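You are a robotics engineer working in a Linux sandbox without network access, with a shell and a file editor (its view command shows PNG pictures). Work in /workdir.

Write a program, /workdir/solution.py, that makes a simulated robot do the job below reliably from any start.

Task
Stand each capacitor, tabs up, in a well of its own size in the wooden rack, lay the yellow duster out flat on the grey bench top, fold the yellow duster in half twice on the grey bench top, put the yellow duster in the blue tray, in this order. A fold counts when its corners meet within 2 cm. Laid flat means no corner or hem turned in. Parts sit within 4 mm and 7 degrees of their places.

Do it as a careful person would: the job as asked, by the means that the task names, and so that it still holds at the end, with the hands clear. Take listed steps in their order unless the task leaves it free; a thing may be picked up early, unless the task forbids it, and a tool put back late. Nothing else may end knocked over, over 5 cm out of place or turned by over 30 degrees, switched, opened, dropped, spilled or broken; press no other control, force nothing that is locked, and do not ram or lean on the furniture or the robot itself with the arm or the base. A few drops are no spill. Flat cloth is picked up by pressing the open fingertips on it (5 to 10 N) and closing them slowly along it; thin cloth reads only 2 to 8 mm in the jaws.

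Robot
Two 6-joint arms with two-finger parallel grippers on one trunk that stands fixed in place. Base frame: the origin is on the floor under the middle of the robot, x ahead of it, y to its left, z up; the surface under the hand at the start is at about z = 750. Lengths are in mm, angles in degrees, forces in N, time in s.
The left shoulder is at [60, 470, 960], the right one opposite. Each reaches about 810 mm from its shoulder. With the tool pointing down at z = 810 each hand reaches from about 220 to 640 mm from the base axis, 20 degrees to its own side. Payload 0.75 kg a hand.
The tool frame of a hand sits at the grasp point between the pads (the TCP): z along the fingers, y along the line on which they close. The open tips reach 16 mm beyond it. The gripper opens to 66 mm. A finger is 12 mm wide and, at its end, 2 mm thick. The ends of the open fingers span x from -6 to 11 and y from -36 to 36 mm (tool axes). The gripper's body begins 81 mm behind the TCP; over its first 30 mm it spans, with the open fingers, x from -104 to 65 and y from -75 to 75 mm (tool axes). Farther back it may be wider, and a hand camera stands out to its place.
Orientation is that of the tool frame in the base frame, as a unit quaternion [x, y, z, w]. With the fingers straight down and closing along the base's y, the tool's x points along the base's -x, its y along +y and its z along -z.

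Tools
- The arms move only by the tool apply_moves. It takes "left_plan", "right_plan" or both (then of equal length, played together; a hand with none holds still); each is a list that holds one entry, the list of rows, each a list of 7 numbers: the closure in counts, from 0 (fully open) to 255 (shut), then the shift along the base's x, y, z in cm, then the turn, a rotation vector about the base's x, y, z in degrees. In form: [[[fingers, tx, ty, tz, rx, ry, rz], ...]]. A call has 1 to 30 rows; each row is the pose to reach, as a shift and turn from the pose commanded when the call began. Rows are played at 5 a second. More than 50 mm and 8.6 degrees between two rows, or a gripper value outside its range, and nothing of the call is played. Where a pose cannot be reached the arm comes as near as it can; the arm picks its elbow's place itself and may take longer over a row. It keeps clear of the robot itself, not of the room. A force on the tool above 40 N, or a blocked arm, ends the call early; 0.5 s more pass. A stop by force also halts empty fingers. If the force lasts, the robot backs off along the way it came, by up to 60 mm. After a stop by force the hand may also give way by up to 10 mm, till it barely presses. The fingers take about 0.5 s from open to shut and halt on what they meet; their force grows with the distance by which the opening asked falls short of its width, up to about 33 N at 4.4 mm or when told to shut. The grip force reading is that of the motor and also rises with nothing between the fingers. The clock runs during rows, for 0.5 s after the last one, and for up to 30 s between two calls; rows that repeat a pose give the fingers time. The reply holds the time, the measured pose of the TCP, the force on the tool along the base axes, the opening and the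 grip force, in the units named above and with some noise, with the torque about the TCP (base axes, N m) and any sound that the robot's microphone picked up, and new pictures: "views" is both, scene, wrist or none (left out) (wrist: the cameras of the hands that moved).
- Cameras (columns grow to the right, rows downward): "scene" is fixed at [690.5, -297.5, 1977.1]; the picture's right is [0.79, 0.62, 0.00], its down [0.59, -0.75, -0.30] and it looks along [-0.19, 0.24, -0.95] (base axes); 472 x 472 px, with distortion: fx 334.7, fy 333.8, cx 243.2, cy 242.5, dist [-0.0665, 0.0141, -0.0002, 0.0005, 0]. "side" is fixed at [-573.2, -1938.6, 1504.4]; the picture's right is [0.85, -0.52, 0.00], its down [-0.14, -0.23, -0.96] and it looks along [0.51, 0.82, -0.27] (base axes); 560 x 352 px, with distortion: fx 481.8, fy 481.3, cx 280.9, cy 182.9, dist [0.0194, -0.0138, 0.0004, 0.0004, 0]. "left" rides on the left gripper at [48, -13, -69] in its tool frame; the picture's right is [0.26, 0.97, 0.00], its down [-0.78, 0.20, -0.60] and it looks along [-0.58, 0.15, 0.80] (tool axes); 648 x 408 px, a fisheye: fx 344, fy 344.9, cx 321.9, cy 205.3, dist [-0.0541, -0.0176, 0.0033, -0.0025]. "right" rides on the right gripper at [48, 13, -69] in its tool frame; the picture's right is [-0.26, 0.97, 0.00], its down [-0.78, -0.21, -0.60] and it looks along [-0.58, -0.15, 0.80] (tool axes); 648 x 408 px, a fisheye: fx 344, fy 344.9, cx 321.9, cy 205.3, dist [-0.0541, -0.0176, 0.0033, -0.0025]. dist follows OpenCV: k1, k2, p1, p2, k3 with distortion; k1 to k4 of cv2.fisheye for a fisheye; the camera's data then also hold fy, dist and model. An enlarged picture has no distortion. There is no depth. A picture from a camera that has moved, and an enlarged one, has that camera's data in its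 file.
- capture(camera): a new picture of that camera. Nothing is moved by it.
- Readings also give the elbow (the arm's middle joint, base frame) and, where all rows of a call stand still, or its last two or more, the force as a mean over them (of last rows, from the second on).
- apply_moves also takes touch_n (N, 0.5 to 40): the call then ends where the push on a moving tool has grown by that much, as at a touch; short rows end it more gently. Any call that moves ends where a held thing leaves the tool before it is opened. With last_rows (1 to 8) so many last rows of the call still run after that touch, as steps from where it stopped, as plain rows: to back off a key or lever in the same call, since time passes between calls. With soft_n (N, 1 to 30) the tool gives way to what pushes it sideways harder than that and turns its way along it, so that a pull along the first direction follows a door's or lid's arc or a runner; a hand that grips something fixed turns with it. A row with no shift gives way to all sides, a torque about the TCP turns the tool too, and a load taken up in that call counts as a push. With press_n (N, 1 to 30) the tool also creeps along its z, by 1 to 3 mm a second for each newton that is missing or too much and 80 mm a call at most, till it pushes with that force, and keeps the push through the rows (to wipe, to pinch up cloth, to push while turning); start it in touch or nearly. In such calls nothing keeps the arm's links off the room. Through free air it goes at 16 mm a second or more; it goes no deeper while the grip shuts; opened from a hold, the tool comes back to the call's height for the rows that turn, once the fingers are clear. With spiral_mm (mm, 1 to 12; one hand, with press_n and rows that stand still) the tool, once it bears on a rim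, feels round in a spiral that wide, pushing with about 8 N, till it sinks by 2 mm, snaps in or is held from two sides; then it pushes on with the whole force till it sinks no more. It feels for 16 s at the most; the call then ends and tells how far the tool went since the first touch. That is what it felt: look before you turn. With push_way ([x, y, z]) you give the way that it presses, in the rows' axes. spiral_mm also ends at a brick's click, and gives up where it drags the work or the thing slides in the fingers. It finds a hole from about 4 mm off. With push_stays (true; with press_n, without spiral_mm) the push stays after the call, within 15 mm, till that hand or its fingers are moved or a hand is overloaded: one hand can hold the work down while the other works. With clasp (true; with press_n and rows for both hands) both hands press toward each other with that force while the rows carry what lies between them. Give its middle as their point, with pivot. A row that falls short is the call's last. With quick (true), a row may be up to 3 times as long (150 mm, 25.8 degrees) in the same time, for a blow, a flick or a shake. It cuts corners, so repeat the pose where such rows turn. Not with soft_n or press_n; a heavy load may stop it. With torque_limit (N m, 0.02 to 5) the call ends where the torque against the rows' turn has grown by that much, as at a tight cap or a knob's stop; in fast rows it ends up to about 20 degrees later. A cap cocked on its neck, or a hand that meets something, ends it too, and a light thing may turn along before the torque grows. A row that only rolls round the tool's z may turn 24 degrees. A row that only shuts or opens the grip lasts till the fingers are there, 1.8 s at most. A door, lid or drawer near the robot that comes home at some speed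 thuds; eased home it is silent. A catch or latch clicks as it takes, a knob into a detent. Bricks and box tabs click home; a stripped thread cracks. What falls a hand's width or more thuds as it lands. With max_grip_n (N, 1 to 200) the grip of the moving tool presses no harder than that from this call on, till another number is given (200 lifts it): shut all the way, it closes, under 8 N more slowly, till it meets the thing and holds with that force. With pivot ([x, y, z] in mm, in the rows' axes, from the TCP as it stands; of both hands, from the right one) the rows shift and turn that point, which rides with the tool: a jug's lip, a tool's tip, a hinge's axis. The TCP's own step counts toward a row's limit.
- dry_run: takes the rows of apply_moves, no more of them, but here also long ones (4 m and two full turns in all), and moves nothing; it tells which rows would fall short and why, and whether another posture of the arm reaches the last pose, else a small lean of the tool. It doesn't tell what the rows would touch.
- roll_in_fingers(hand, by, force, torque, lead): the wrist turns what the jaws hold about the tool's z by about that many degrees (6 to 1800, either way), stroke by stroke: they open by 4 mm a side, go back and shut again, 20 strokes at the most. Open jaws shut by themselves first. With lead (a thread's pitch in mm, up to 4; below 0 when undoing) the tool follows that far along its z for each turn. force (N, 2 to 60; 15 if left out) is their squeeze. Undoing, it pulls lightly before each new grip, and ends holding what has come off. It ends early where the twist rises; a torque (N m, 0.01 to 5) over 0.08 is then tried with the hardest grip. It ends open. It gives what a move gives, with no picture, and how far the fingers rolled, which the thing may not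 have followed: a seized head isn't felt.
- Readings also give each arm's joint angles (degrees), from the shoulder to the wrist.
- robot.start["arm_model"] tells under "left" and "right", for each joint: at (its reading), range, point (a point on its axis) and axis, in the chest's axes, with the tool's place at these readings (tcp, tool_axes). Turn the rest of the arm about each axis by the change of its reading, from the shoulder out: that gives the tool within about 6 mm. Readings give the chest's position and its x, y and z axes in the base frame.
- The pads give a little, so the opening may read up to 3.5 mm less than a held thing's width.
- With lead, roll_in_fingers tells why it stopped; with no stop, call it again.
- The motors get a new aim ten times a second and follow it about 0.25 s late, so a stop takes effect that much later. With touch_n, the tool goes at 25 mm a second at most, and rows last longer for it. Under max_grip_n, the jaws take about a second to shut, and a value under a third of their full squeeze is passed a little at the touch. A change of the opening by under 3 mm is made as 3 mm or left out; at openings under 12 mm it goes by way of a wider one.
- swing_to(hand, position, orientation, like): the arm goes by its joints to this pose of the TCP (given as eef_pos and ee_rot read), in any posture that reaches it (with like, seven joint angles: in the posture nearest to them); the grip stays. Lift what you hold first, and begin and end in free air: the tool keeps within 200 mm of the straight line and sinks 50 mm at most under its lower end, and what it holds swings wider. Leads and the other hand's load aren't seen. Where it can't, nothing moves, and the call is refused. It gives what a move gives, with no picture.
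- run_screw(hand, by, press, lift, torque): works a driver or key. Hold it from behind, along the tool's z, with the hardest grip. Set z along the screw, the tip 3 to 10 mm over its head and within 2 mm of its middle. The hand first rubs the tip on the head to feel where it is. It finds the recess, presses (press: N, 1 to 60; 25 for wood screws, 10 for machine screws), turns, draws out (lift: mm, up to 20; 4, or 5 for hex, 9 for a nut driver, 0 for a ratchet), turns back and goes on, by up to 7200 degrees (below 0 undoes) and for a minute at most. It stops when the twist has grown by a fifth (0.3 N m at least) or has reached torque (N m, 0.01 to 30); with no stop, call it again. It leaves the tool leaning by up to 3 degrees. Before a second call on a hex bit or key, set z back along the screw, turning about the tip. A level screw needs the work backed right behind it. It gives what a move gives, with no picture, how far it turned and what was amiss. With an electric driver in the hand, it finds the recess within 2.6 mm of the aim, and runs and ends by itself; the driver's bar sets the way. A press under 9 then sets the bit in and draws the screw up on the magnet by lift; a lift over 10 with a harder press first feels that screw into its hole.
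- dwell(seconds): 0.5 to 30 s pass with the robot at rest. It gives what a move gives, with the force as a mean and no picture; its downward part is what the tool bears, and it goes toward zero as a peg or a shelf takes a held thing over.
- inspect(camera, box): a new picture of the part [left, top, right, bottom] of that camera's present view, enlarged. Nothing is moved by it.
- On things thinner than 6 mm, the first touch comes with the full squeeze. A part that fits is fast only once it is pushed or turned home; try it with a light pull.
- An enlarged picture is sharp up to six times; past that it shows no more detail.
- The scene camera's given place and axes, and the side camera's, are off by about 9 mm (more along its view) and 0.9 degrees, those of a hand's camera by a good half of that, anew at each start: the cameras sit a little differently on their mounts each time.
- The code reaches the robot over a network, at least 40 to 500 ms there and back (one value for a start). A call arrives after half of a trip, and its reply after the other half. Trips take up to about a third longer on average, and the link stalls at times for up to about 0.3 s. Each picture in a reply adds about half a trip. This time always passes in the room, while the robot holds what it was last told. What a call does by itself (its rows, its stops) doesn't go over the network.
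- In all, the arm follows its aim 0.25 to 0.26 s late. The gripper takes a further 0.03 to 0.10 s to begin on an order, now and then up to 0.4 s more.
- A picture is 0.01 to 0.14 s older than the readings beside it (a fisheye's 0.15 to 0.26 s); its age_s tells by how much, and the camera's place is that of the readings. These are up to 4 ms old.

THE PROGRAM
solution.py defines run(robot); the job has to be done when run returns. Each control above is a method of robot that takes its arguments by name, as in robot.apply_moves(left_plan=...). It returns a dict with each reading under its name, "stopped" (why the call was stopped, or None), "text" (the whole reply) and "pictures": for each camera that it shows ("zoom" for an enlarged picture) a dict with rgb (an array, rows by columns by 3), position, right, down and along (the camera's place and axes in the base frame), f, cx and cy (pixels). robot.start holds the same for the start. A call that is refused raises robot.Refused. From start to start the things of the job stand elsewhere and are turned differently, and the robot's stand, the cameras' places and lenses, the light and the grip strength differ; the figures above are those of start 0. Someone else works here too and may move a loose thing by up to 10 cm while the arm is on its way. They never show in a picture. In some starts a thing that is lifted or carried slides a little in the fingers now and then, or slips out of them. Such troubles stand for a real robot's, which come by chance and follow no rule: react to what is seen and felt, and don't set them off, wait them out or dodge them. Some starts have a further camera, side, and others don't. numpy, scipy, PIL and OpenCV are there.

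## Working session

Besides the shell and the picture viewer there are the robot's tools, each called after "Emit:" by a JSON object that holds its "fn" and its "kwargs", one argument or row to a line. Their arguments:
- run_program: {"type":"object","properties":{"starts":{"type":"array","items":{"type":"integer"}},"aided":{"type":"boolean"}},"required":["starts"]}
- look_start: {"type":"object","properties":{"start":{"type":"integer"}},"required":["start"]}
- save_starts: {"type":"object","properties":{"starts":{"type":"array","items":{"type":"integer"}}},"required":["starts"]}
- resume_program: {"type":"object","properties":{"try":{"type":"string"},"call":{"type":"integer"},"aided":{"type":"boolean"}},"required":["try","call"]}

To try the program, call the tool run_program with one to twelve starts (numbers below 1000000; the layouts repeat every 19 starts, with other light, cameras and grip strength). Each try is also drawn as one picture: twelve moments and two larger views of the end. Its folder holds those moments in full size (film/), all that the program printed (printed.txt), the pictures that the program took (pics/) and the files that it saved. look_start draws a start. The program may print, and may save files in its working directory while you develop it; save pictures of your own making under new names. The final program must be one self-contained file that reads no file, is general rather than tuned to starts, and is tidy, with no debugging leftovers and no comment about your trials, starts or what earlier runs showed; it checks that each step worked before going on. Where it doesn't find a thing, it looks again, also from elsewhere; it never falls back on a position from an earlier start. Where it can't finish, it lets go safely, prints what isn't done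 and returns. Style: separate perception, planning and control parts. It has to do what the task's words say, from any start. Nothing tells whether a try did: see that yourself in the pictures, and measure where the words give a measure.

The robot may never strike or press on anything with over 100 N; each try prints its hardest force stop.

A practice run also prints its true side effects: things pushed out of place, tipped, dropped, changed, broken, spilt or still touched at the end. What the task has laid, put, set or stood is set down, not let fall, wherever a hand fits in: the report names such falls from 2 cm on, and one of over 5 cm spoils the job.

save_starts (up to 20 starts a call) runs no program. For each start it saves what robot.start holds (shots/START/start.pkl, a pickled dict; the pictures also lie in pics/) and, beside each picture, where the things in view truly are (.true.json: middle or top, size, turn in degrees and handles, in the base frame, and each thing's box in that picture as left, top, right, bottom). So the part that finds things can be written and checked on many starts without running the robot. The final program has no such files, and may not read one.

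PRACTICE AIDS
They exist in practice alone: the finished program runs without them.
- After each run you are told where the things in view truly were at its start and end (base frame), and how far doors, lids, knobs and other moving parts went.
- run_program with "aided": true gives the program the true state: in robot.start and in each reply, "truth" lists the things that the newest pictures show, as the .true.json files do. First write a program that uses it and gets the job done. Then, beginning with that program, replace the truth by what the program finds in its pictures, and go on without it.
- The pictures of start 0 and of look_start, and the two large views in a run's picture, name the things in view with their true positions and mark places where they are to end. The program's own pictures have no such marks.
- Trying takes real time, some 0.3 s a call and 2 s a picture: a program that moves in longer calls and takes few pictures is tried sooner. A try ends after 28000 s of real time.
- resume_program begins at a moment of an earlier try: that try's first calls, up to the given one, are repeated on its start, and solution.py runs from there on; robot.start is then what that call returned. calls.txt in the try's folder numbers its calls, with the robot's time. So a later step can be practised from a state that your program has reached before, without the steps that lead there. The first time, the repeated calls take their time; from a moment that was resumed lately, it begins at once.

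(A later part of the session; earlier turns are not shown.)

```bash
cd /workdir && ls && wc -l src/*.py && cat src/m_folding.py
```

```text
an1.py
an10.py
an11.py
an12.py
an13.py
an14.py
an15.py
an16.py
an17.py
an18.py
an19.py
an2.py
an20.py
an21.py
an22.py
an23.py
an24.py
an25.py
an26.py
an27.py
an28.py
an29.py
an3.py
an30.py
an31.py
an32.py
an33.py
an34.py
an35.py
an36.py
an37.py
an38.py
an39.py
an4.py
an40.py
an41.py
an42.py
an43.py
an44.py
an45.py
an46.py
an5.py
an6.py
an60.py
an62.py
an7.py
an70.py
an71.py
an72.py
an73.py
an74.py
an75.py
an8.py
an9.py
build.py
cal.pkl
cal_0.pkl
cal_12.pkl
dev_c1.py
dev_caps.py
dev_common.py
dev_ctl.py
dev_d1.py
dev_k0.py
dev_k1.py
dev_k10.py
dev_k11.py
dev_k12.py
dev_k13.py
dev_k14.py
dev_k15.py
dev_k16.py
dev_k17.py
dev_k18.py
dev_k19.py
dev_k2.py
dev_k20.py
dev_k21.py
dev_k22.py
dev_k23.py
dev_k3.py
dev_k4.py
dev_k5.py
dev_k6.py
dev_k7.py
dev_k8.py
dev_k9.py
dev_m0.py
dev_m1.py
dev_m10.py
dev_m2.py
dev_m3.py
dev_m4.py
dev_m5.py
dev_m6.py
dev_m7.py
dev_m8.py
dev_m9.py
dev_p1.py
dev_survey.py
e1.py
ed.py
geo.py
lg.sh
lib.py
mont.py
off.py
pics
rooms.pkl
runs
sheet.py
shots
solution.py
src
start0
v
    57 src/a_head.py
   295 src/b_geometry.py
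   307 src/c_perception.py
   257 src/d_capacitors.py
   255 src/e_duster.py
    92 src/f_calibration.py
   336 src/g_planning.py
   382 src/gb_duster_plans.py
   284 src/h_control.py
   116 src/j_survey.py
   203 src/k_racking.py
   306 src/l_spreading.py
    93 src/m_folding.py
  2983 total


# ======================================================================================================
# The job: folding the duster, and putting it away
# ======================================================================================================

FOLDED_Z = CLOTH_Z + 7.0


def aim_as_planned(rig, room, plan, lies_right):
    """Sees that the duster lies right and takes the hands over their places, anew if it is moved meanwhile."""
    for _ in range(4):
        footprint = look_afresh(rig, room)
        if not lies_right(footprint):
            raise Trouble('its outline is not as it should be')
        touches = plan(room, rig.arms, footprint)
        if aim(rig, touches, footprint):
            return touches
    raise Trouble('the hands do not see the duster where it should be')


def aim_inside_edge(rig, room, touch, depth):
    """The touch, moved to this depth inside the edge that the hand's camera sees below it."""
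    return moved_ahead(room, replace(touch, point=edge_near(rig.look(touch.arm), touch.point, touch.way)), depth)


def fold_away(rig, room):
    """Lifts the duster by the middles of its long edges, and lays the halves down together, away from the robot."""
    touches = aim_as_planned(rig, room, first_fold_touches, lies_flat)
    rise, lay = first_fold_routes(room, touches)
    pinch_up(rig, touches, 9)
    carry_duster(rig, rise, 110)
    carry_duster(rig, lay, 110)
    release(rig, *rig.arms)


def fold_rightward(rig, room):
    """Lifts the halved duster by the line that halves it again, and lays it down toward the tray.

    Fingers that press on two flat layers take up only the upper one, so a pull first raises a ridge in both.
    """
    crease, edge = aim_as_planned(rig, room, second_fold_touches, lies_halved)
    rig.move({touch.arm: [touch.pose(12)] for touch in (crease, edge)}, speed=80, free=False)
    press_on(rig, [crease], 7)
    gather(rig, [crease], 7)
    crease, edge = moved_ahead(room, crease, RIDGE_PULL), moved_ahead(room, edge, RIDGE_PULL / 2)
    rig.move({touch.arm: [touch.pose(12)] for touch in (crease, edge)}, speed=30, free=False)
    check_holds(crease.arm)
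    edge = aim_inside_edge(rig, room, edge, RIDGE_DEPTH)
    rise, lay = second_fold_routes(room, (crease, edge))
    pinch_up(rig, [edge], 8)
    carry_duster(rig, rise, 110)
    carry_duster(rig, lay, 100)
    release(rig, *rig.arms)


def draw_into_tray(rig, room):
    """Draws the folded duster into the tray; if it slips from the fingers on the way, it is gripped again."""
    arm, footprint = rig.right, look_afresh(rig, room, FOLDED_Z)
    if not lies_quartered(footprint):
        raise Trouble('its outline is not as it should be')
    for _ in range(4):
        try:
            touch = crease_touch(room, arm, footprint)
            hover(rig, [touch])
            touch = aim_inside_edge(rig, room, touch, 8.0)
            route = tray_route(room, touch)
            pinch_up(rig, [touch], 10)
            carry_duster(rig, {arm: route}, 110)
        except Trouble as trouble:
            if holds_cloth(arm):
                raise
            print(f'Gripping the folded duster again: {trouble}.')
        release(rig, arm)
        footprint = look_afresh(rig, room, FOLDED_Z + TRAY_FLOOR_Z - BENCH_Z)
        if not lies_quartered(footprint, 10):
            raise Trouble('it has come unfolded')
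        if room.in_tray(footprint.points, margin=4).all():
            return
    raise Trouble('it does not come to lie in the tray')


def fold_and_stow(rig, room):
    """Lays the duster out, folds it twice and puts it in the tray; if it comes out wrong, all that is done anew."""
    for _ in range(6):
        lay_out_flat(rig, room)
        try:
            fold_away(rig, room)
            fold_rightward(rig, room)
            return draw_into_tray(rig, room)
        except Trouble as trouble:
            print(f'Laying the duster out anew: {trouble}.')
    raise Trouble('the duster does not fold neatly')
```

```bash
cd /workdir && cat src/gb_duster_plans.py
```

```text
# ======================================================================================================
# Planning: handling the duster
# ======================================================================================================

PLEAT_OPENING, PLEAT_TAIL, PLEAT_DEPTH = 44.0, 10.0, 13.0   # of a pinch at a corner: its width, and its distance from the edges
EDGE_SPAN = DUSTER_SIZE[1] - 2 * (PLEAT_TAIL + PLEAT_OPENING) + 6   # between two such pinches on a short edge


def tip_pose(point, axes):
    return make_pose(np.asarray(point, float) - axes @ TIP, axes)


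def tilted_axes(yaw, lean, tilt):
    """Axes of a hand whose fingers are swung to its left by `tilt` degrees."""
    return turn(np.radians(tilt) * heading(np.radians(yaw))) @ tool_axes(yaw, lean)


def degrees_of(vector):
    return float(np.degrees(bearing(vector)))


def hands_gap(first, second, opening=20.0):
    """How near two hands come to each other."""
    points = hand_points(opening)
    return cKDTree(carry(first, points)).query(carry(second, points))[0].min()


def within_reach(model, point, axes):
    """The pose with the fingertips at `point` that is tilted outward from these axes as little as the arm needs, or None."""
    outward = unit(at_height(point - model.chain.shoulder, 0.0))
    for tilt in np.radians(np.arange(0, 76, 3)):
        pose = tip_pose(point, turn(tilt * np.cross(outward, UP)) @ axes)
        if ease_of(model, pose) > 8:
            return pose
    return None


def carrying_pose(room, arm, point, yaw, lean, tilt=0.0):
    """A pose with the fingertips at `point` or, if something is in the way there, above it."""
    axes = tilted_axes(yaw, lean, tilt)
    for rise in np.arange(0.0, 160.0, 4.0):
        pose = within_reach(arm.model, point + rise * UP, axes)
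        if pose is not None and room.clearance(pose, 10.0) > 5:
            return pose
    raise Trouble(f'the {arm.side} hand does not get to {np.round(point)}')


def finely(stops, spacing=45.0):
    """Rows of numbers that begin with a point, with more put in so that the points are `spacing` apart at most."""
    stops = np.array(stops, float)
    rows = [stops[:1]]
    for first, second in zip(stops, stops[1:]):
        rows.append(np.linspace(first, second, int(np.linalg.norm((second - first)[..., :3], axis=-1).max() / spacing) + 2)[1:])
    return np.concatenate(rows)


def single_route(room, arm, stops):
    """Poses through stops of x, y, z of the fingertips, yaw and lean."""
    return [carrying_pose(room, arm, stop[:3], *stop[3:]) for stop in finely(stops)]


def pair_routes(room, arms, stops):
    """Routes for two hands through stops that each hold x, y, z, yaw, lean and perhaps tilt for both; the hands lean apart as needed."""
    routes = {arm: [] for arm in arms}
    for stop in finely(stops):
        across = np.cross(UP, unit(at_height(stop[1, :3] - stop[0, :3], 0.0)))
        for spread in np.radians(np.arange(0, 41, 4)):
            poses = [carrying_pose(room, arm, each[:3], *each[3:]) for arm, each in zip(arms, stop)]
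            poses = [within_reach(arm.model, carry(pose, TIP), turn(way * spread * across) @ pose[:3, :3])
                     for arm, pose, way in zip(arms, poses, (-1, 1))]
            if all(pose is not None for pose in poses) and hands_gap(*poses) > 16:
                break
        else:
            raise Trouble('the hands would meet')
        for arm, pose in zip(arms, poses):
            routes[arm].append(pose)
    return routes


def abreast(x, y, z, lean, yaw=0.0):
    """A stop for the left and the right hand that hold a short edge across `yaw`."""
    left = EDGE_SPAN / 2 * heading(np.radians(yaw + 90))
    return [np.r_[(x, y, z) + way * left, yaw - 12 * way, lean] for way in (1, -1)]


def joint_route(arm, start, end, count=10):
    """Poses from one near the present pose to another, along which the joints turn evenly."""
    joints = [arm.model.joints_for(start, arm.joints), arm.model.joints_for(end)]
    if joints[0] is None or joints[1] is None:
        raise Trouble(f'the {arm.side} arm does not reach {np.round(end[:3, 3])}')
    return [arm.model.tool(each) for each in np.linspace(*joints, count + 1)[1:]]


@dataclass(eq=False)
class Touch:
    """How a hand comes down on the duster; its fingers close across `yaw`, and it slides by `slide` while it presses."""
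    arm: object
    point: np.ndarray
    yaw: float
    lean: float = 0.0
    opening: float = PLEAT_OPENING
    slide: np.ndarray = field(default_factory=lambda: np.zeros(3))
    level: float = CLOTH_Z

    @property
    def way(self):
        return heading(np.radians(self.yaw))

    def pose(self, height=0.0, share=0.0):
        axes = tool_axes(self.yaw, self.lean)
        lower_edge = TIP + (5 * np.clip(self.lean / 10, -1, 1), 0, 0)
        return make_pose(at_height(self.point + share * self.slide, self.level + height) - axes @ lower_edge, axes)

    def hover(self):
        pose = self.pose(20) @ make_pose((0, 0, -40))
        return within_reach(self.arm.model, carry(pose, TIP), pose[:3, :3])

    def possible(self, room, ease):
        return (all(ease_of(self.arm.model, self.pose(15, share)) > ease for share in (0, 1))
                and all(room.clearance(self.pose(0, share), self.opening) > 3 for share in (0, 0.7))
                and self.hover() is not None and room.clearance(self.hover(), self.opening) > 3)


def fitted(room, touch, play=0.0, least=-40.0):
    """The possible touch that is most like this one in its lean and, within `play` degrees, in its yaw; or None."""
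    if room.in_tray(touch.point):
        room, touch = room.with_open_tray(), replace(touch, level=CLOTH_Z + TRAY_FLOOR_Z - BENCH_Z)
    ways = itertools.product(np.arange(-play, play + 1, 8.0), np.arange(-84.0, 85.0, 3.0), (9.0, 3.0))
    for yaw, lean, ease in sorted(ways, key=lambda way: abs(way[0]) + abs(way[1]) - 2 * way[2]):
        changed = replace(touch, yaw=touch.yaw + yaw, lean=touch.lean + lean)
        if least <= changed.lean < 45 and changed.possible(room, ease):
            return changed
    return None


def corner_touch(arm, point, along, inward):
    """A pinch at the corner `point` that closes `along` one edge, with the hand facing out over that edge."""
    middle = point + along * (PLEAT_TAIL + PLEAT_OPENING / 2) + inward * PLEAT_DEPTH
    return Touch(arm, middle, degrees_of(-inward), 20.0)


def square_to(along, toward):
    """The level direction at right angles to `along` that points to the side of `toward`."""
    across = np.cross(UP, along)
    return across * np.sign(across @ toward)


def outward_touch(room, arms, corner, side):
    """A pinch at a corner that closes along one of its sides and faces out over it, by the hand of that end; or None."""
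    along = corner.sides[side]
    inward = square_to(along, corner.inward)
    arm = arms[0] if np.cross(along, inward)[2] < 0 else arms[1]
    return fitted(room, corner_touch(arm, corner.point, along, inward), 24, least=-10.0)


def any_touch(room, arms, point, opening, yaws=()):
    """A pinch at a point by whichever hand gets there best, with one of these yaws if any are given; or None."""
    touches = []
    for arm in arms:
        natural = degrees_of(point - arm.model.chain.shoulder)
        for yaw in yaws or natural + np.array([0, 40, -40, 90, -90]):
            touch = fitted(room, Touch(arm, point, yaw, 5.0, opening))
            if touch is not None:
                touches.append((abs(touch.lean) + 0.15 * abs(np.degrees(wrapped(np.radians(yaw - natural)))), touch))
    return min(touches, key=lambda each: each[0], default=(0, None))[1]


def lane(room):
    """The near end and the middle line of the strip between the tray and the rack on which the duster is handled."""
    right = carry(room.tray, box_corners(TRAY_SIZE))[:, 1].max()
    left = carry(room.rack, box_corners(RACK_SIZE))[:, 1].min()
    near = max(room.bench[0, 3] - BENCH_SIZE[0] / 2, STAND_FRONT + 58)
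    return near, min(right + DUSTER_SIZE[1] / 2 + 18, (right + left) / 2)


def hanging_pose(room, arm):
    """Where a hand holds the duster high enough for the other one to take its lowest corner."""
    return tip_pose((395.0, lane(room)[1] + 25 * (arm.sign - 0.6), 1380.0), tool_axes(-70 * arm.sign, 85))


LOWEST_LEVEL_Z = 925.0                       # a level hand at this height has its camera above the capacitors
LEVEL_YAWS = (95.0, 122.0, 66.0)


def level_hand(arm, point, distance=0.0, yaw=LEVEL_YAWS[0]):
    """A hand that points across the bench from its own side, at a point so far ahead of its TCP."""
    return make_pose(at_height(point, max(point[2], LOWEST_LEVEL_Z)), tool_axes(-yaw * arm.sign, 88)) @ make_pose((0, 0, -distance))


def workable(room, arm, *poses):
    return all(ease_of(arm.model, pose) > 4 and room.clearance(pose) > 4 for pose in poses)


def side_views(room, arm, point):
    """Poses from which a level hand sees `point` from different sides."""
    poses = []
    for yaw in sorted(LEVEL_YAWS):
        ways = itertools.product(np.linspace(yaw, LEVEL_YAWS[0], 6), (175, 150))
        poses += [next((pose for pose in (level_hand(arm, point, far, way) for way, far in ways) if workable(room, arm, pose)), None)]
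    poses = [pose for pose in poses if pose is not None]
    if len(poses) < 2:
        raise Trouble(f'the {arm.side} hand cannot look round the hanging duster')
    return poses


def lowest_grips(room, arm, silhouettes, tip):
    """Where and with which yaw a level hand can grip the lowest tip of the duster; the narrowest way comes first."""
    middle, grips = place_above_tip(silhouettes, tip, max(tip[2] + 19, LOWEST_LEVEL_Z)), []
    for silhouette in silhouettes:
        ends = silhouette.section(middle)
        point = middle + (np.ptp(ends) < 58) * ends.mean() * silhouette.left
        for yaw in np.linspace(abs(degrees_of(middle - silhouette.origin)), LEVEL_YAWS[0], 5):
            if workable(room, arm, level_hand(arm, point, 100, yaw), level_hand(arm, point, -5, yaw)):
                grips.append((max(np.ptp(ends), 35.0) + 0.1 * abs(yaw - LEVEL_YAWS[0]), point, yaw))
                break
    return [grip[1:] for grip in sorted(grips, key=lambda grip: grip[0])]


def first_touch(room, arms, footprint):
    """How to take up a duster that lies anyhow: at a corner if one shows, else at an outlying part."""
    for corner in footprint.corners():
        along = corner.sides[np.argmax(np.abs(corner.sides[:, 1]))]
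        wish = corner_touch(None, corner.point, along, square_to(along, corner.inward))
        touch = any_touch(room, arms, wish.point + 4 * corner.inward, 40.0, (wish.yaw, wish.yaw - 180))
        if corner.likeness > 0.25 and touch is not None:
            return touch
    points = footprint.points[::97]
    inner = points[footprint.value(footprint.depth(), points) > 14]
    reach = flat_distance(inner, footprint.points.mean(0)) - np.maximum(0.0, inner[:, 0] - 480)
    for point in inner[np.argsort(-reach)][::4]:
        touch = any_touch(room, arms, point, 54.0)
        if touch is not None:
            return touch
    raise Trouble('the duster is out of reach')


def apex_touch(room, arms, footprint, keeper):
    """With the duster laid out from its diagonal: a pinch at one of its two tips; or None.

    It is the tip that a short edge joins to the keeper's corner, or with no keeper the one that lies on top.
    """
    tips = []
    for arm, corner, side in itertools.product(arms, footprint.corners(), (0, 1)):
        way, short, long = at_height(arm.tip - corner.point, 0.0), corner.sides[side], corner.sides[1 - side]
        if corner.likeness > 0.4 and 170 < np.linalg.norm(way) < 305 and unit(way) @ short > 0.93:
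            touch = outward_touch(room, arms, corner, side)
            if touch is not None and touch.arm is not arm:
                tips.append((3 * (arm is keeper) + footprint.follows(corner.point + 55 * short + 150 * long, long), touch))
    return max(tips, key=lambda tip: tip[0], default=(0, None))[1]


def far_corner_touches(room, arms, footprint):
    """Pinches at the two corners of a short edge that lies across, on the far side of the duster; or None."""
    corners = [corner for corner in footprint.corners() if corner.true]
    for left, right in itertools.permutations(corners, 2):
        along = unit(right.point - left.point)
        inward = np.cross(along, UP)
        if (-45 < flat_distance(left.point, right.point) - DUSTER_SIZE[1] < 12 and inward[0] < -0.6
                and min(left.inward @ unit(inward + along), right.inward @ unit(inward - along)) > 0.9):
            touches = [fitted(room, replace(corner_touch(arm, corner.point, way, inward), yaw=degrees_of(-inward) - 12 * arm.sign,
                                            lean=32.0, slide=way * PLEAT_OPENING / 2), 24)
                       for arm, corner, way in zip(arms, (left, right), (along, -along))]
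            if all(touches) and hands_gap(*(touch.pose(0, 1) for touch in touches)) > 12:
                return touches
    return None


def pair_fitted(room, choices, play):
    """The first of several choices of two touches that both hands can make at once."""
    for choice in choices:
        touches = [fitted(room, touch, play) for touch in choice]
        if all(touches) and min(hands_gap(*(touch.pose(0, share) for touch in touches)) for share in (0, 1)) > 12:
            return touches
    raise Trouble('the hands do not get to their places on the duster')


def far_edge_touches(room, arms):
    """Where the pleats on a short edge are set down and opened, as far out as the duster's length needs."""
    near, middle = lane(room)
    return pair_fitted(room, ([Touch(arm, np.array([near + x, middle + arm.sign * (EDGE_SPAN / 2 - 3), CLOTH_Z]), -12.0 * arm.sign, 36.0,
                                     slide=np.array([4, arm.sign * 0.75 * PLEAT_OPENING, 0])) for arm in arms]
                              for x in range(372, 280, -12)), 24)


def smoothing_touches(room, arms, footprint):
    """Strokes near the far corners of the open duster that draw it smooth, and wholly onto the bench."""
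    near, middle = lane(room)
    points = footprint.points
    far, aside = np.percentile(points[:, 0], 99), np.median(points[:, 1])
    shift = np.array([np.clip(near + 12 - np.percentile(points[:, 0], 0.3), 14, 70), np.clip(middle - aside, -30, 30), 0])
    return pair_fitted(room, ([Touch(arm, np.array([far - back, aside + arm.sign * (DUSTER_SIZE[1] / 2 - inset), CLOTH_Z]),
                                     -24.0 * arm.sign, 28.0, 40.0, shift + (0, 12 * arm.sign, 0)) for arm in arms]
                              for back in (30, 50, 75, 100) for inset in (32, 52)), 24)


def first_fold_touches(room, arms, footprint):
    """Pinches at the middles of the long edges."""
    right, left = footprint.halving_points(footprint.frame()[0][:3, 0], (13, 13))
    yaw = degrees_of(left - right)
    return pair_fitted(room, ([Touch(arms[0], left, yaw - 180, 12.0, 47.0), Touch(arms[1], right, yaw, lean, 47.0)]
                              for lean in (12.0, 24.0)), 0)


RIDGE_PULL, RIDGE_DEPTH = 34.0, 10.0         # the pull that raises a ridge in both layers; the depth of the pinch on it


def second_fold_touches(room, arms, footprint):
    """Pinches on the line that halves the folded duster: on its upper layer near the crease, and at its open edge."""
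    far, near = footprint.halving_points(footprint.frame()[0][:3, 1], (38, 1))
    yaw = degrees_of(far - near)
    return pair_fitted(room, ([Touch(arms[0], far, yaw, 3.0, 52.0), Touch(arms[1], near, yaw, lean, 41.0)]
                              for lean in (22.0, 26.0, 30.0, 34.0)), 0)


def moved_ahead(room, touch, distance):
    """The same touch so much farther the way it faces."""
    moved = fitted(room, replace(touch, point=touch.point + distance * touch.way))
    if moved is None:
        raise Trouble('the duster lies out of reach')
    return moved


def crease_routes(room, touches, travel, path, slack=0.0):
    """Routes for the hands that hold a crease which is to be laid down in the direction `travel`.

    A stop of the path has x, y and z of the crease's middle, how far each hand's fingers are tilted back, and the share
    of their lean that the hands keep.
    """
    between = carry(touches[0].pose(), TIP) - carry(touches[1].pose(), TIP)
    along = square_to(travel, between)
    half, swing = (np.linalg.norm(between) - slack) / 2 * along, np.degrees(wrapped(bearing(along) - bearing(between)))
    backs = [-np.sign(heading(np.radians(touch.yaw + 90)) @ travel) for touch in touches]
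    stops = [[np.r_[stop[:3] + way * half, touch.yaw + swing, touch.lean * stop[5], back * tilt]
              for touch, way, back, tilt in zip(touches, (1, -1), backs, stop[3:5])] for stop in np.array(path, float)]
    return pair_routes(room, [touch.arm for touch in touches], stops)


FIRST_HANG_X = 248.0
# Ahead of the place where the halves hang: x, z, and the tilt of the fingers. The hems touch down at a low angle.
FIRST_LAY = ((0, 951, 35), (22, 940, 58), (50, 921, 58), (80, 894, 58), (175, 800, 35), (207, 770, 22), (215, 765, 20))
# To the left of the lane's middle: y, z, the tilts of both hands, and the share of their lean.
SECOND_LAY = ((120, 910, 0, 30, 1), (120, 907, 5, 42, 0.45), (120, 905, 10, 55, 0), (105, 875, 10, 58, 0), (65, 840, 5, 58, 0),
              (12, 800, 0, 55, 0), (-22, 774, 0, 50, 0), (-30, 768, 0, 48, 0))


def first_fold_routes(room, touches):
    """The routes that lift the duster till its halves hang together, and those that lay them down away from the robot."""
    x, y = (touches[0].point[0] + touches[1].point[0]) / 2, lane(room)[1]
    rise = ((x, 790, 0), (x - 10, 860, 0), (x - 60, 950, 0), (FIRST_HANG_X, FIRST_LAY[0][1], 0))
    lay = np.array(FIRST_LAY) + (FIRST_HANG_X, 0, 0)
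    return [crease_routes(room, touches, AHEAD, [(x, y, z, tilt, tilt, 1) for x, z, tilt in path]) for path in (rise, lay)]


def second_fold_routes(room, touches):
    """The same for the halved duster, which is laid down toward the tray."""
    x, y, _ = (touches[0].point + touches[1].point) / 2
    lay = [(x - RIDGE_PULL / 2, lane(room)[1] + aside, *rest) for aside, *rest in SECOND_LAY]
    rise = [(x, y, 790, 0, 0, 1), (x, y + 5, 830, 0, 5, 1), (x, y + 30, 915, 0, 15, 1), *lay[:3]]
    return [crease_routes(room, touches, RIGHTWARD, path, slack=3.0) for path in (rise, lay[2:])]


def crease_touch(room, arm, footprint):
    """The right hand's pinch on the middle of the folded duster's right edge; closing along it, it takes all layers."""
    pose, _ = footprint.frame()
    point = footprint.chord(pose[:3, 3], pose[:3, 1])[0]
    touch = fitted(room, Touch(arm, point, degrees_of(pose[:3, 1]), 12.0, 54.0))
    if touch is None:
        raise Trouble('the folded duster is out of reach')
    return touch


def tray_route(room, touch):
    """The way on which the folded duster is drawn by its right edge over the tray's rim, and let down inside."""
    turned = wrapped(yaw_of(room.tray), np.pi / 2)
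    half = np.abs(carry(level_pose(0, 0, 0, yaw_of(room.tray) - turned), TRAY_SIZE / 2))[1]
    tray = level_pose(*room.tray[:2, 3], 0.0, turned)
    way = np.array([(-10, half + 25, 815), (0, half - 25, 815), (0, 30, 790), (0, -75, 768)])
    way = way[min(3, np.sum(way[:, 1] > carry(inverse(tray), touch.point)[1] - 20)):]
    start = np.r_[at_height(touch.point, touch.level + 37) + (10, -20, 0), touch.yaw, 12]
    return single_route(room.with_open_tray(), touch.arm, [start] + [np.r_[carry(tray, stop), np.degrees(turned) + 90, 12] for stop in way])
```

```bash
cd /workdir && cat src/l_spreading.py
```

```text
# ======================================================================================================
# The job: looking at the duster, and what the fingers do on it
# ======================================================================================================

def look_at_duster(rig, room, level=CLOTH_Z, view=None):
    """The duster's footprint from the scene camera; the hands' cameras fill in what their arms hide."""
    def masked(view, hidden):
        return view, hidden | view.covered_by(np.vstack([rack_points(room.rack, 2), at_height(rack_points(room.rack, 2), BENCH_Z)]))

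    view = view or rig.overview()
    whole = Footprint([masked(view, hidden_by_arms(rig, view))], Grid(at_level(room.bench, level), BENCH_SIZE + (60, 0), 3.0))
    if not whole.cloth.any():
        raise Trouble('the duster is not in sight')
    low, high = whole.points.min(0) - 45, whole.points.max(0) + 45
    grid = Grid(make_pose((low + high) / 2), high - low, 1.0)
    view = rig.overview(np.vstack(whole.outlines)[:, None] + circle(25, 8)[0])
    pictures = [masked(view, hidden_by_arms(rig, view))]
    footprint = Footprint(pictures, grid)
    if len(footprint.unseen_border()) > 20:
        footprint = Footprint(pictures + [masked(*hand_view(rig, arm)) for arm in rig.arms], grid)
    return footprint


def holds_cloth(arm):
    return arm.closure == closure_for(0) and arm.opening > 0.9


def check_holds(*arms):
    if not all(holds_cloth(arm) for arm in arms):
        raise Trouble('the duster is not in the fingers')


def carry_duster(rig, routes, speed=150.0):
    rig.move(routes, speed=speed, spin=40.0, free=False)
    check_holds(*routes)


def high_pose(arm, pose, height=TRAVEL_Z):
    """The pose above this one from which an empty hand passes over everything."""
    tip = carry(pose, TIP)
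    high = within_reach(arm.model, at_height(tip, max(height, tip[2])), pose[:3, :3])
    return pose if high is None else high


def go_empty(rig, goals):
    """Takes empty hands to these poses, over the things on the bench."""
    rig.move({arm: [high_pose(arm, arm.pose), *joint_route(arm, high_pose(arm, arm.pose), high_pose(arm, pose)), pose]
              for arm, pose in goals.items()}, speed=220.0, spin=55.0)


def stand_back(rig, *arms):
    for arm in arms or rig.arms:
        arm.closure = min(arm.closure, closure_for(30))
    go_empty(rig, {arm: resting_pose(arm.side) for arm in arms or rig.arms})


def look_afresh(rig, room, level=CLOTH_Z):
    """Takes the hands out of the way, follows the tray and the rack if these have been moved, and finds the duster."""
    stand_back(rig)
    view = rig.overview()
    follow_furniture(rig, room, view)
    return look_at_duster(rig, room, level, view)


def hover(rig, touches):
    for touch in touches:
        touch.arm.closure = closure_for(touch.opening)
    go_empty(rig, {touch.arm: touch.hover() for touch in touches})


def aim(rig, touches, footprint, window=80):
    """Takes the hands over their places, and corrects these by their own cameras; tells if the duster is still there."""
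    hover(rig, touches)
    drifts = [footprint.drift(*hand_view(rig, touch.arm), touch.point, window) for touch in touches]
    seen = [drift for drift in drifts if drift is not None]
    for touch, drift in zip(touches, drifts if seen else ()):
        touch.point = touch.point + (seen[0] if drift is None else drift)
    return bool(seen)


def press_on(rig, touches, force):
    rig.move({touch.arm: [touch.pose(15), touch.pose(4)] for touch in touches}, speed=80, free=False)
    rig.press({touch.arm: [touch.pose()] * 3 for touch in touches}, force)


def slide_along(rig, touches, shares, force, openings=None):
    return rig.press({touch.arm: [touch.pose(0, share) for share in shares] for touch in touches}, force, openings)


def gather(rig, touches, force):
    """Closes the pressed fingertips slowly along the duster, and eases the push so that they shut on the pleats."""
    rows = np.outer(np.linspace(1, 0, 9)[1:], [touch.opening for touch in touches])
    for _ in range(4):                       # a call ends early when the cloth gives way between the fingers
        rows = rows[min(len(rows) - 1, np.sum(rows.max(1) > max(touch.arm.opening for touch in touches) - 2)):]
        if not slide_along(rig, touches, ramp(-rows[:, 0], -touches[0].opening, -18), force, rows)['stopped']:
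            break
    for lighter in (2, -1):
        slide_along(rig, touches, [1] * 3, lighter)


def pinch_up(rig, touches, force):
    """Gathers a pleat in each hand, and lifts the pleats a little."""
    press_on(rig, touches, force)
    gather(rig, touches, force)
    carry_duster(rig, {touch.arm: [touch.pose(12, 1)] for touch in touches}, speed=30)


def lift_off(rig, *arms):
    rig.move({arm: [high_pose(arm, shifted(arm.pose, 22 * (UP - arm.pose[:3, 2])), 0.0)] for arm in arms}, speed=100, free=False)


def open_pleats(rig, touches):
    """Sets the pleats down, and opens the pressed fingers to draw them flat."""
    press_on(rig, touches, 4)
    opening = touches[0].opening
    slide_along(rig, touches, np.r_[np.linspace(0, 1, 7)[1:], 1, 1], 4, np.r_[np.linspace(8, opening, 6)[1:], [opening] * 3])
    rig.press({touch.arm: [touch.arm.pose] * 2 for touch in touches}, 0)
    lift_off(rig, *(touch.arm for touch in touches))


def drag(rig, touches):
    """Slides the duster along under the pressed fingertips."""
    hover(rig, touches)
    press_on(rig, touches, 2)
    rows = int(max(np.linalg.norm(touch.slide) for touch in touches) / 9) + 2
    slide_along(rig, touches, np.r_[np.linspace(0, 1, rows)[1:], 1, 1], 2)
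    lift_off(rig, *(touch.arm for touch in touches))


def release(rig, *arms):
    rig.grip({arm: 30.0 for arm in arms})
    lift_off(rig, *arms)


# ======================================================================================================
# The job: laying the duster out flat
# ======================================================================================================

def hang_up(rig, room, arm):
    """Lifts the duster by one hand till it hangs free, while the other one makes ready below."""
    other, pose = rig.other(arm), hanging_pose(room, arm)
    other.closure = 0.0
    start = high_pose(arm, arm.pose, 900.0)
    carry_duster(rig, {arm: [start, *joint_route(arm, start, pose)]}, speed=180)
    go_empty(rig, {other: side_views(room, other, arm.tip - 430 * UP)[0]})


def look_at_hang(rig, room, holder):
    """The free hand looks at the hanging duster from several sides; gives its silhouettes and its lowest tip."""
    arm, tip = rig.other(holder), holder.tip - 430 * UP
    for _ in range(2):
        silhouettes, poses = [], side_views(room, arm, tip)
        for pose in min((poses, poses[::-1]), key=lambda order: separation(order[0], arm.pose)[1]):
            rig.go(arm, pose, speed=200, spin=45)
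            silhouettes.append(Silhouette(*hand_view(rig, arm), holder.tip))
        tip, former = lowest_tip(silhouettes, holder.tip), tip
        if tip[2] < former[2] + 60:
            break
    return silhouettes, tip


def take_lowest_corner(rig, room, holder):
    """The free hand grips the corner that hangs lowest; after a miss it comes from another side."""
    arm, tried = rig.other(holder), []
    for _ in range(3):
        grips = lowest_grips(room, arm, *look_at_hang(rig, room, holder))
        if not grips:
            break
        point, yaw = min(grips, key=lambda grip: any(abs(grip[1] - former) < 20 for former in tried))
        rig.go(arm, level_hand(arm, point, 100, yaw), speed=200, spin=45)
        rig.go(arm, level_hand(arm, point, -5, yaw), speed=90)
        rig.grip({arm: 0.0})
        if holds_cloth(arm):
            return
        arm.closure = 0.0
        tried.append(yaw)
        rig.go(arm, level_hand(arm, point, 130, yaw))
    raise Trouble('the fingers miss the lowest corner')


def hold_level(rig, room, holder, x, z, yaws):
    """Brings the two hands, one above the other, to the same height, with the duster just slack between them."""
    arms, middle = rig.arms, lane(room)[1] + 20
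    span = 0.93 * np.linalg.norm(holder.tip - rig.other(holder).tip)
    half_way = {arm: np.r_[x - 40, middle + arm.sign * 0.35 * span, z + 70 + (0.33 if arm is holder else -0.33) * span,
                           -75 * arm.sign, 65] for arm in arms}
    stops = [[np.r_[arm.tip, degrees_of(arm.pose[:3, 2]), 85] for arm in arms], [half_way[arm] for arm in arms],
             [np.r_[x, middle + arm.sign * span / 2, z, yaw, 35] for arm, yaw in zip(arms, yaws)]]
    carry_duster(rig, pair_routes(room, arms, stops))
    return span


def hold_by_diagonal(rig, room, holder):
    """Passes the duster from hand to hand till they hold opposite corners; gives the upper hand, and how often it was passed."""
    for passes in range(5):
        hang_up(rig, room, holder)
        take_lowest_corner(rig, room, holder)
        if np.linalg.norm(rig.left.tip - rig.right.tip) > 0.78 * np.hypot(*DUSTER_SIZE):
            return holder, passes
        hold_level(rig, room, holder, lane(room)[0] + 140, 1100.0, (-55, 55))
        rig.grip({holder: FULL_OPENING})
        rig.go(holder, shifted(holder.pose, (0, 120 * holder.sign, 30)))
        holder = rig.other(holder)
    raise Trouble('the duster does not hang out')


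def lay_from_diagonal(rig, room, holder, keeper):
    """Lays the duster down as two triangles whose tips trail; gives the pinch for one of these, and the footprint."""
    near, middle = lane(room)
    yaws = [(10 if arm is keeper else -55) * arm.sign for arm in rig.arms]
    span = hold_level(rig, room, holder, near + 220, 1060.0, yaws)
    right = middle - (235 if keeper is rig.left else 205)
    path = ((220, 1060, 35), (310, 1010, 35), (290, 950, 30), (190, 880, 20), (90, 815, 10), (20, 775, 5))
    carry_duster(rig, pair_routes(room, rig.arms, [
        [(near + x, right + (arm is rig.left) * span, z, yaw, lean) for arm, yaw in zip(rig.arms, yaws)] for x, z, lean in path]))
    footprint = look_at_duster(rig, room)
    touch = apex_touch(room, rig.arms, footprint, keeper)
    if touch is None:
        raise Trouble('no third corner of the duster lies open')
    return touch, footprint


def raise_edge(rig, room):
    """Lifts the duster by the short edge between the hands till it hangs free."""
    (near, middle), (left, right) = lane(room), rig.arms
    centre, yaw = (left.tip + right.tip) / 2, degrees_of(left.tip - right.tip) - 90
    start = [np.r_[arm.tip + 30 * UP, degrees_of(arm.pose[:3, 1]) - 90, 25] for arm in rig.arms]
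    stops = [start, abreast(*centre[:2], 880, 35, 0.7 * yaw), abreast(near + 140, middle, 1060, 55, 0.1 * yaw),
             abreast(near + 12, middle, 1150, 70)]
    carry_duster(rig, pair_routes(room, rig.arms, stops))


def lay_away(rig, room):
    """Lays the hanging duster out away from the robot, after a stroke over the bench that unrolls its free corners."""
    near, middle = lane(room)

    def along(*path):
        return pair_routes(room, rig.arms, [abreast(near + x, middle, z, lean) for x, z, lean in path])

    carry_duster(rig, along((12, 1150, 70), (30, 1110, 70), (110, 1050, 70), (330, 1030, 70), (300, 1100, 72), (240, 1150, 72), (12, 1150, 70)), 200)
    touches = far_edge_touches(room, rig.arms)
    end = touches[0].point[0] - near
    carry_duster(rig, along((12, 1150, 70), (22, 1118, 70), (52, 1080, 70), (end - 170, 945, 60), (end - 45, 810, 42), (end - 10, 775, 38)), 130)
    open_pleats(rig, touches)
    drag(rig, smoothing_touches(room, rig.arms, look_afresh(rig, room)))


def take_by_short_edge(rig, room, footprint):
    """Gets from any heap to a pleat in each hand, at the two ends of a short edge.

    Only a pleat that was pinched on a flat corner lets that corner lie flat again, so it takes two such.
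    """
    touch = first_touch(room, rig.arms, footprint)
    hover(rig, [touch])
    pinch_up(rig, [touch], 7)
    for lays in range(5):
        holder, passes = hold_by_diagonal(rig, room, touch.arm)
        keeper = holder if lays > 0 and passes == 0 else None
        touch, footprint = lay_from_diagonal(rig, room, holder, keeper)
        other = rig.other(touch.arm)
        release(rig, *([touch.arm] if other is keeper else rig.arms))
        if other is not keeper:
            stand_back(rig, other)
        if not aim(rig, [touch], footprint):
            raise Trouble('the duster is not where it was')
        pinch_up(rig, [touch], 7)
        if other is keeper:
            return
    raise Trouble('the duster does not open out')


def put_down(rig, room):
    """Lets the duster down on the bench anyhow, if a hand holds it."""
    holder = max(filter(holds_cloth, rig.arms), key=lambda arm: arm.tip[2], default=None)
    if holder is not None:
        other, (near, middle), sign = rig.other(holder), lane(room), holder.sign
        rig.grip({other: FULL_OPENING})
        stand_back(rig, other)
        route = single_route(room, holder, [(near + 240, middle - 70 * sign, 1220, -50 * sign, 60),
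                                            (near + 45, middle + 100 * sign, 775, -50 * sign, 10)])
        start = high_pose(holder, holder.pose, 900.0)
        rig.move({holder: [start, *joint_route(holder, start, route[0]), *route]}, free=False)
        release(rig, holder)


def lay_out_flat(rig, room):
    for attempt in range(8):
        try:
            put_down(rig, room)
            footprint = look_afresh(rig, room)
            if lies_flat(footprint):
                return
            touches = far_corner_touches(room, rig.arms, footprint) if attempt % 3 else None
            if touches is None:
                take_by_short_edge(rig, room, footprint)
            elif aim(rig, touches, footprint):
                pinch_up(rig, touches, 7)
            else:
                continue
            raise_edge(rig, room)
            lay_away(rig, room)
        except Trouble as trouble:
            print(f'Taking the duster up anew: {trouble}.')
    raise Trouble('the duster does not lie flat')
```

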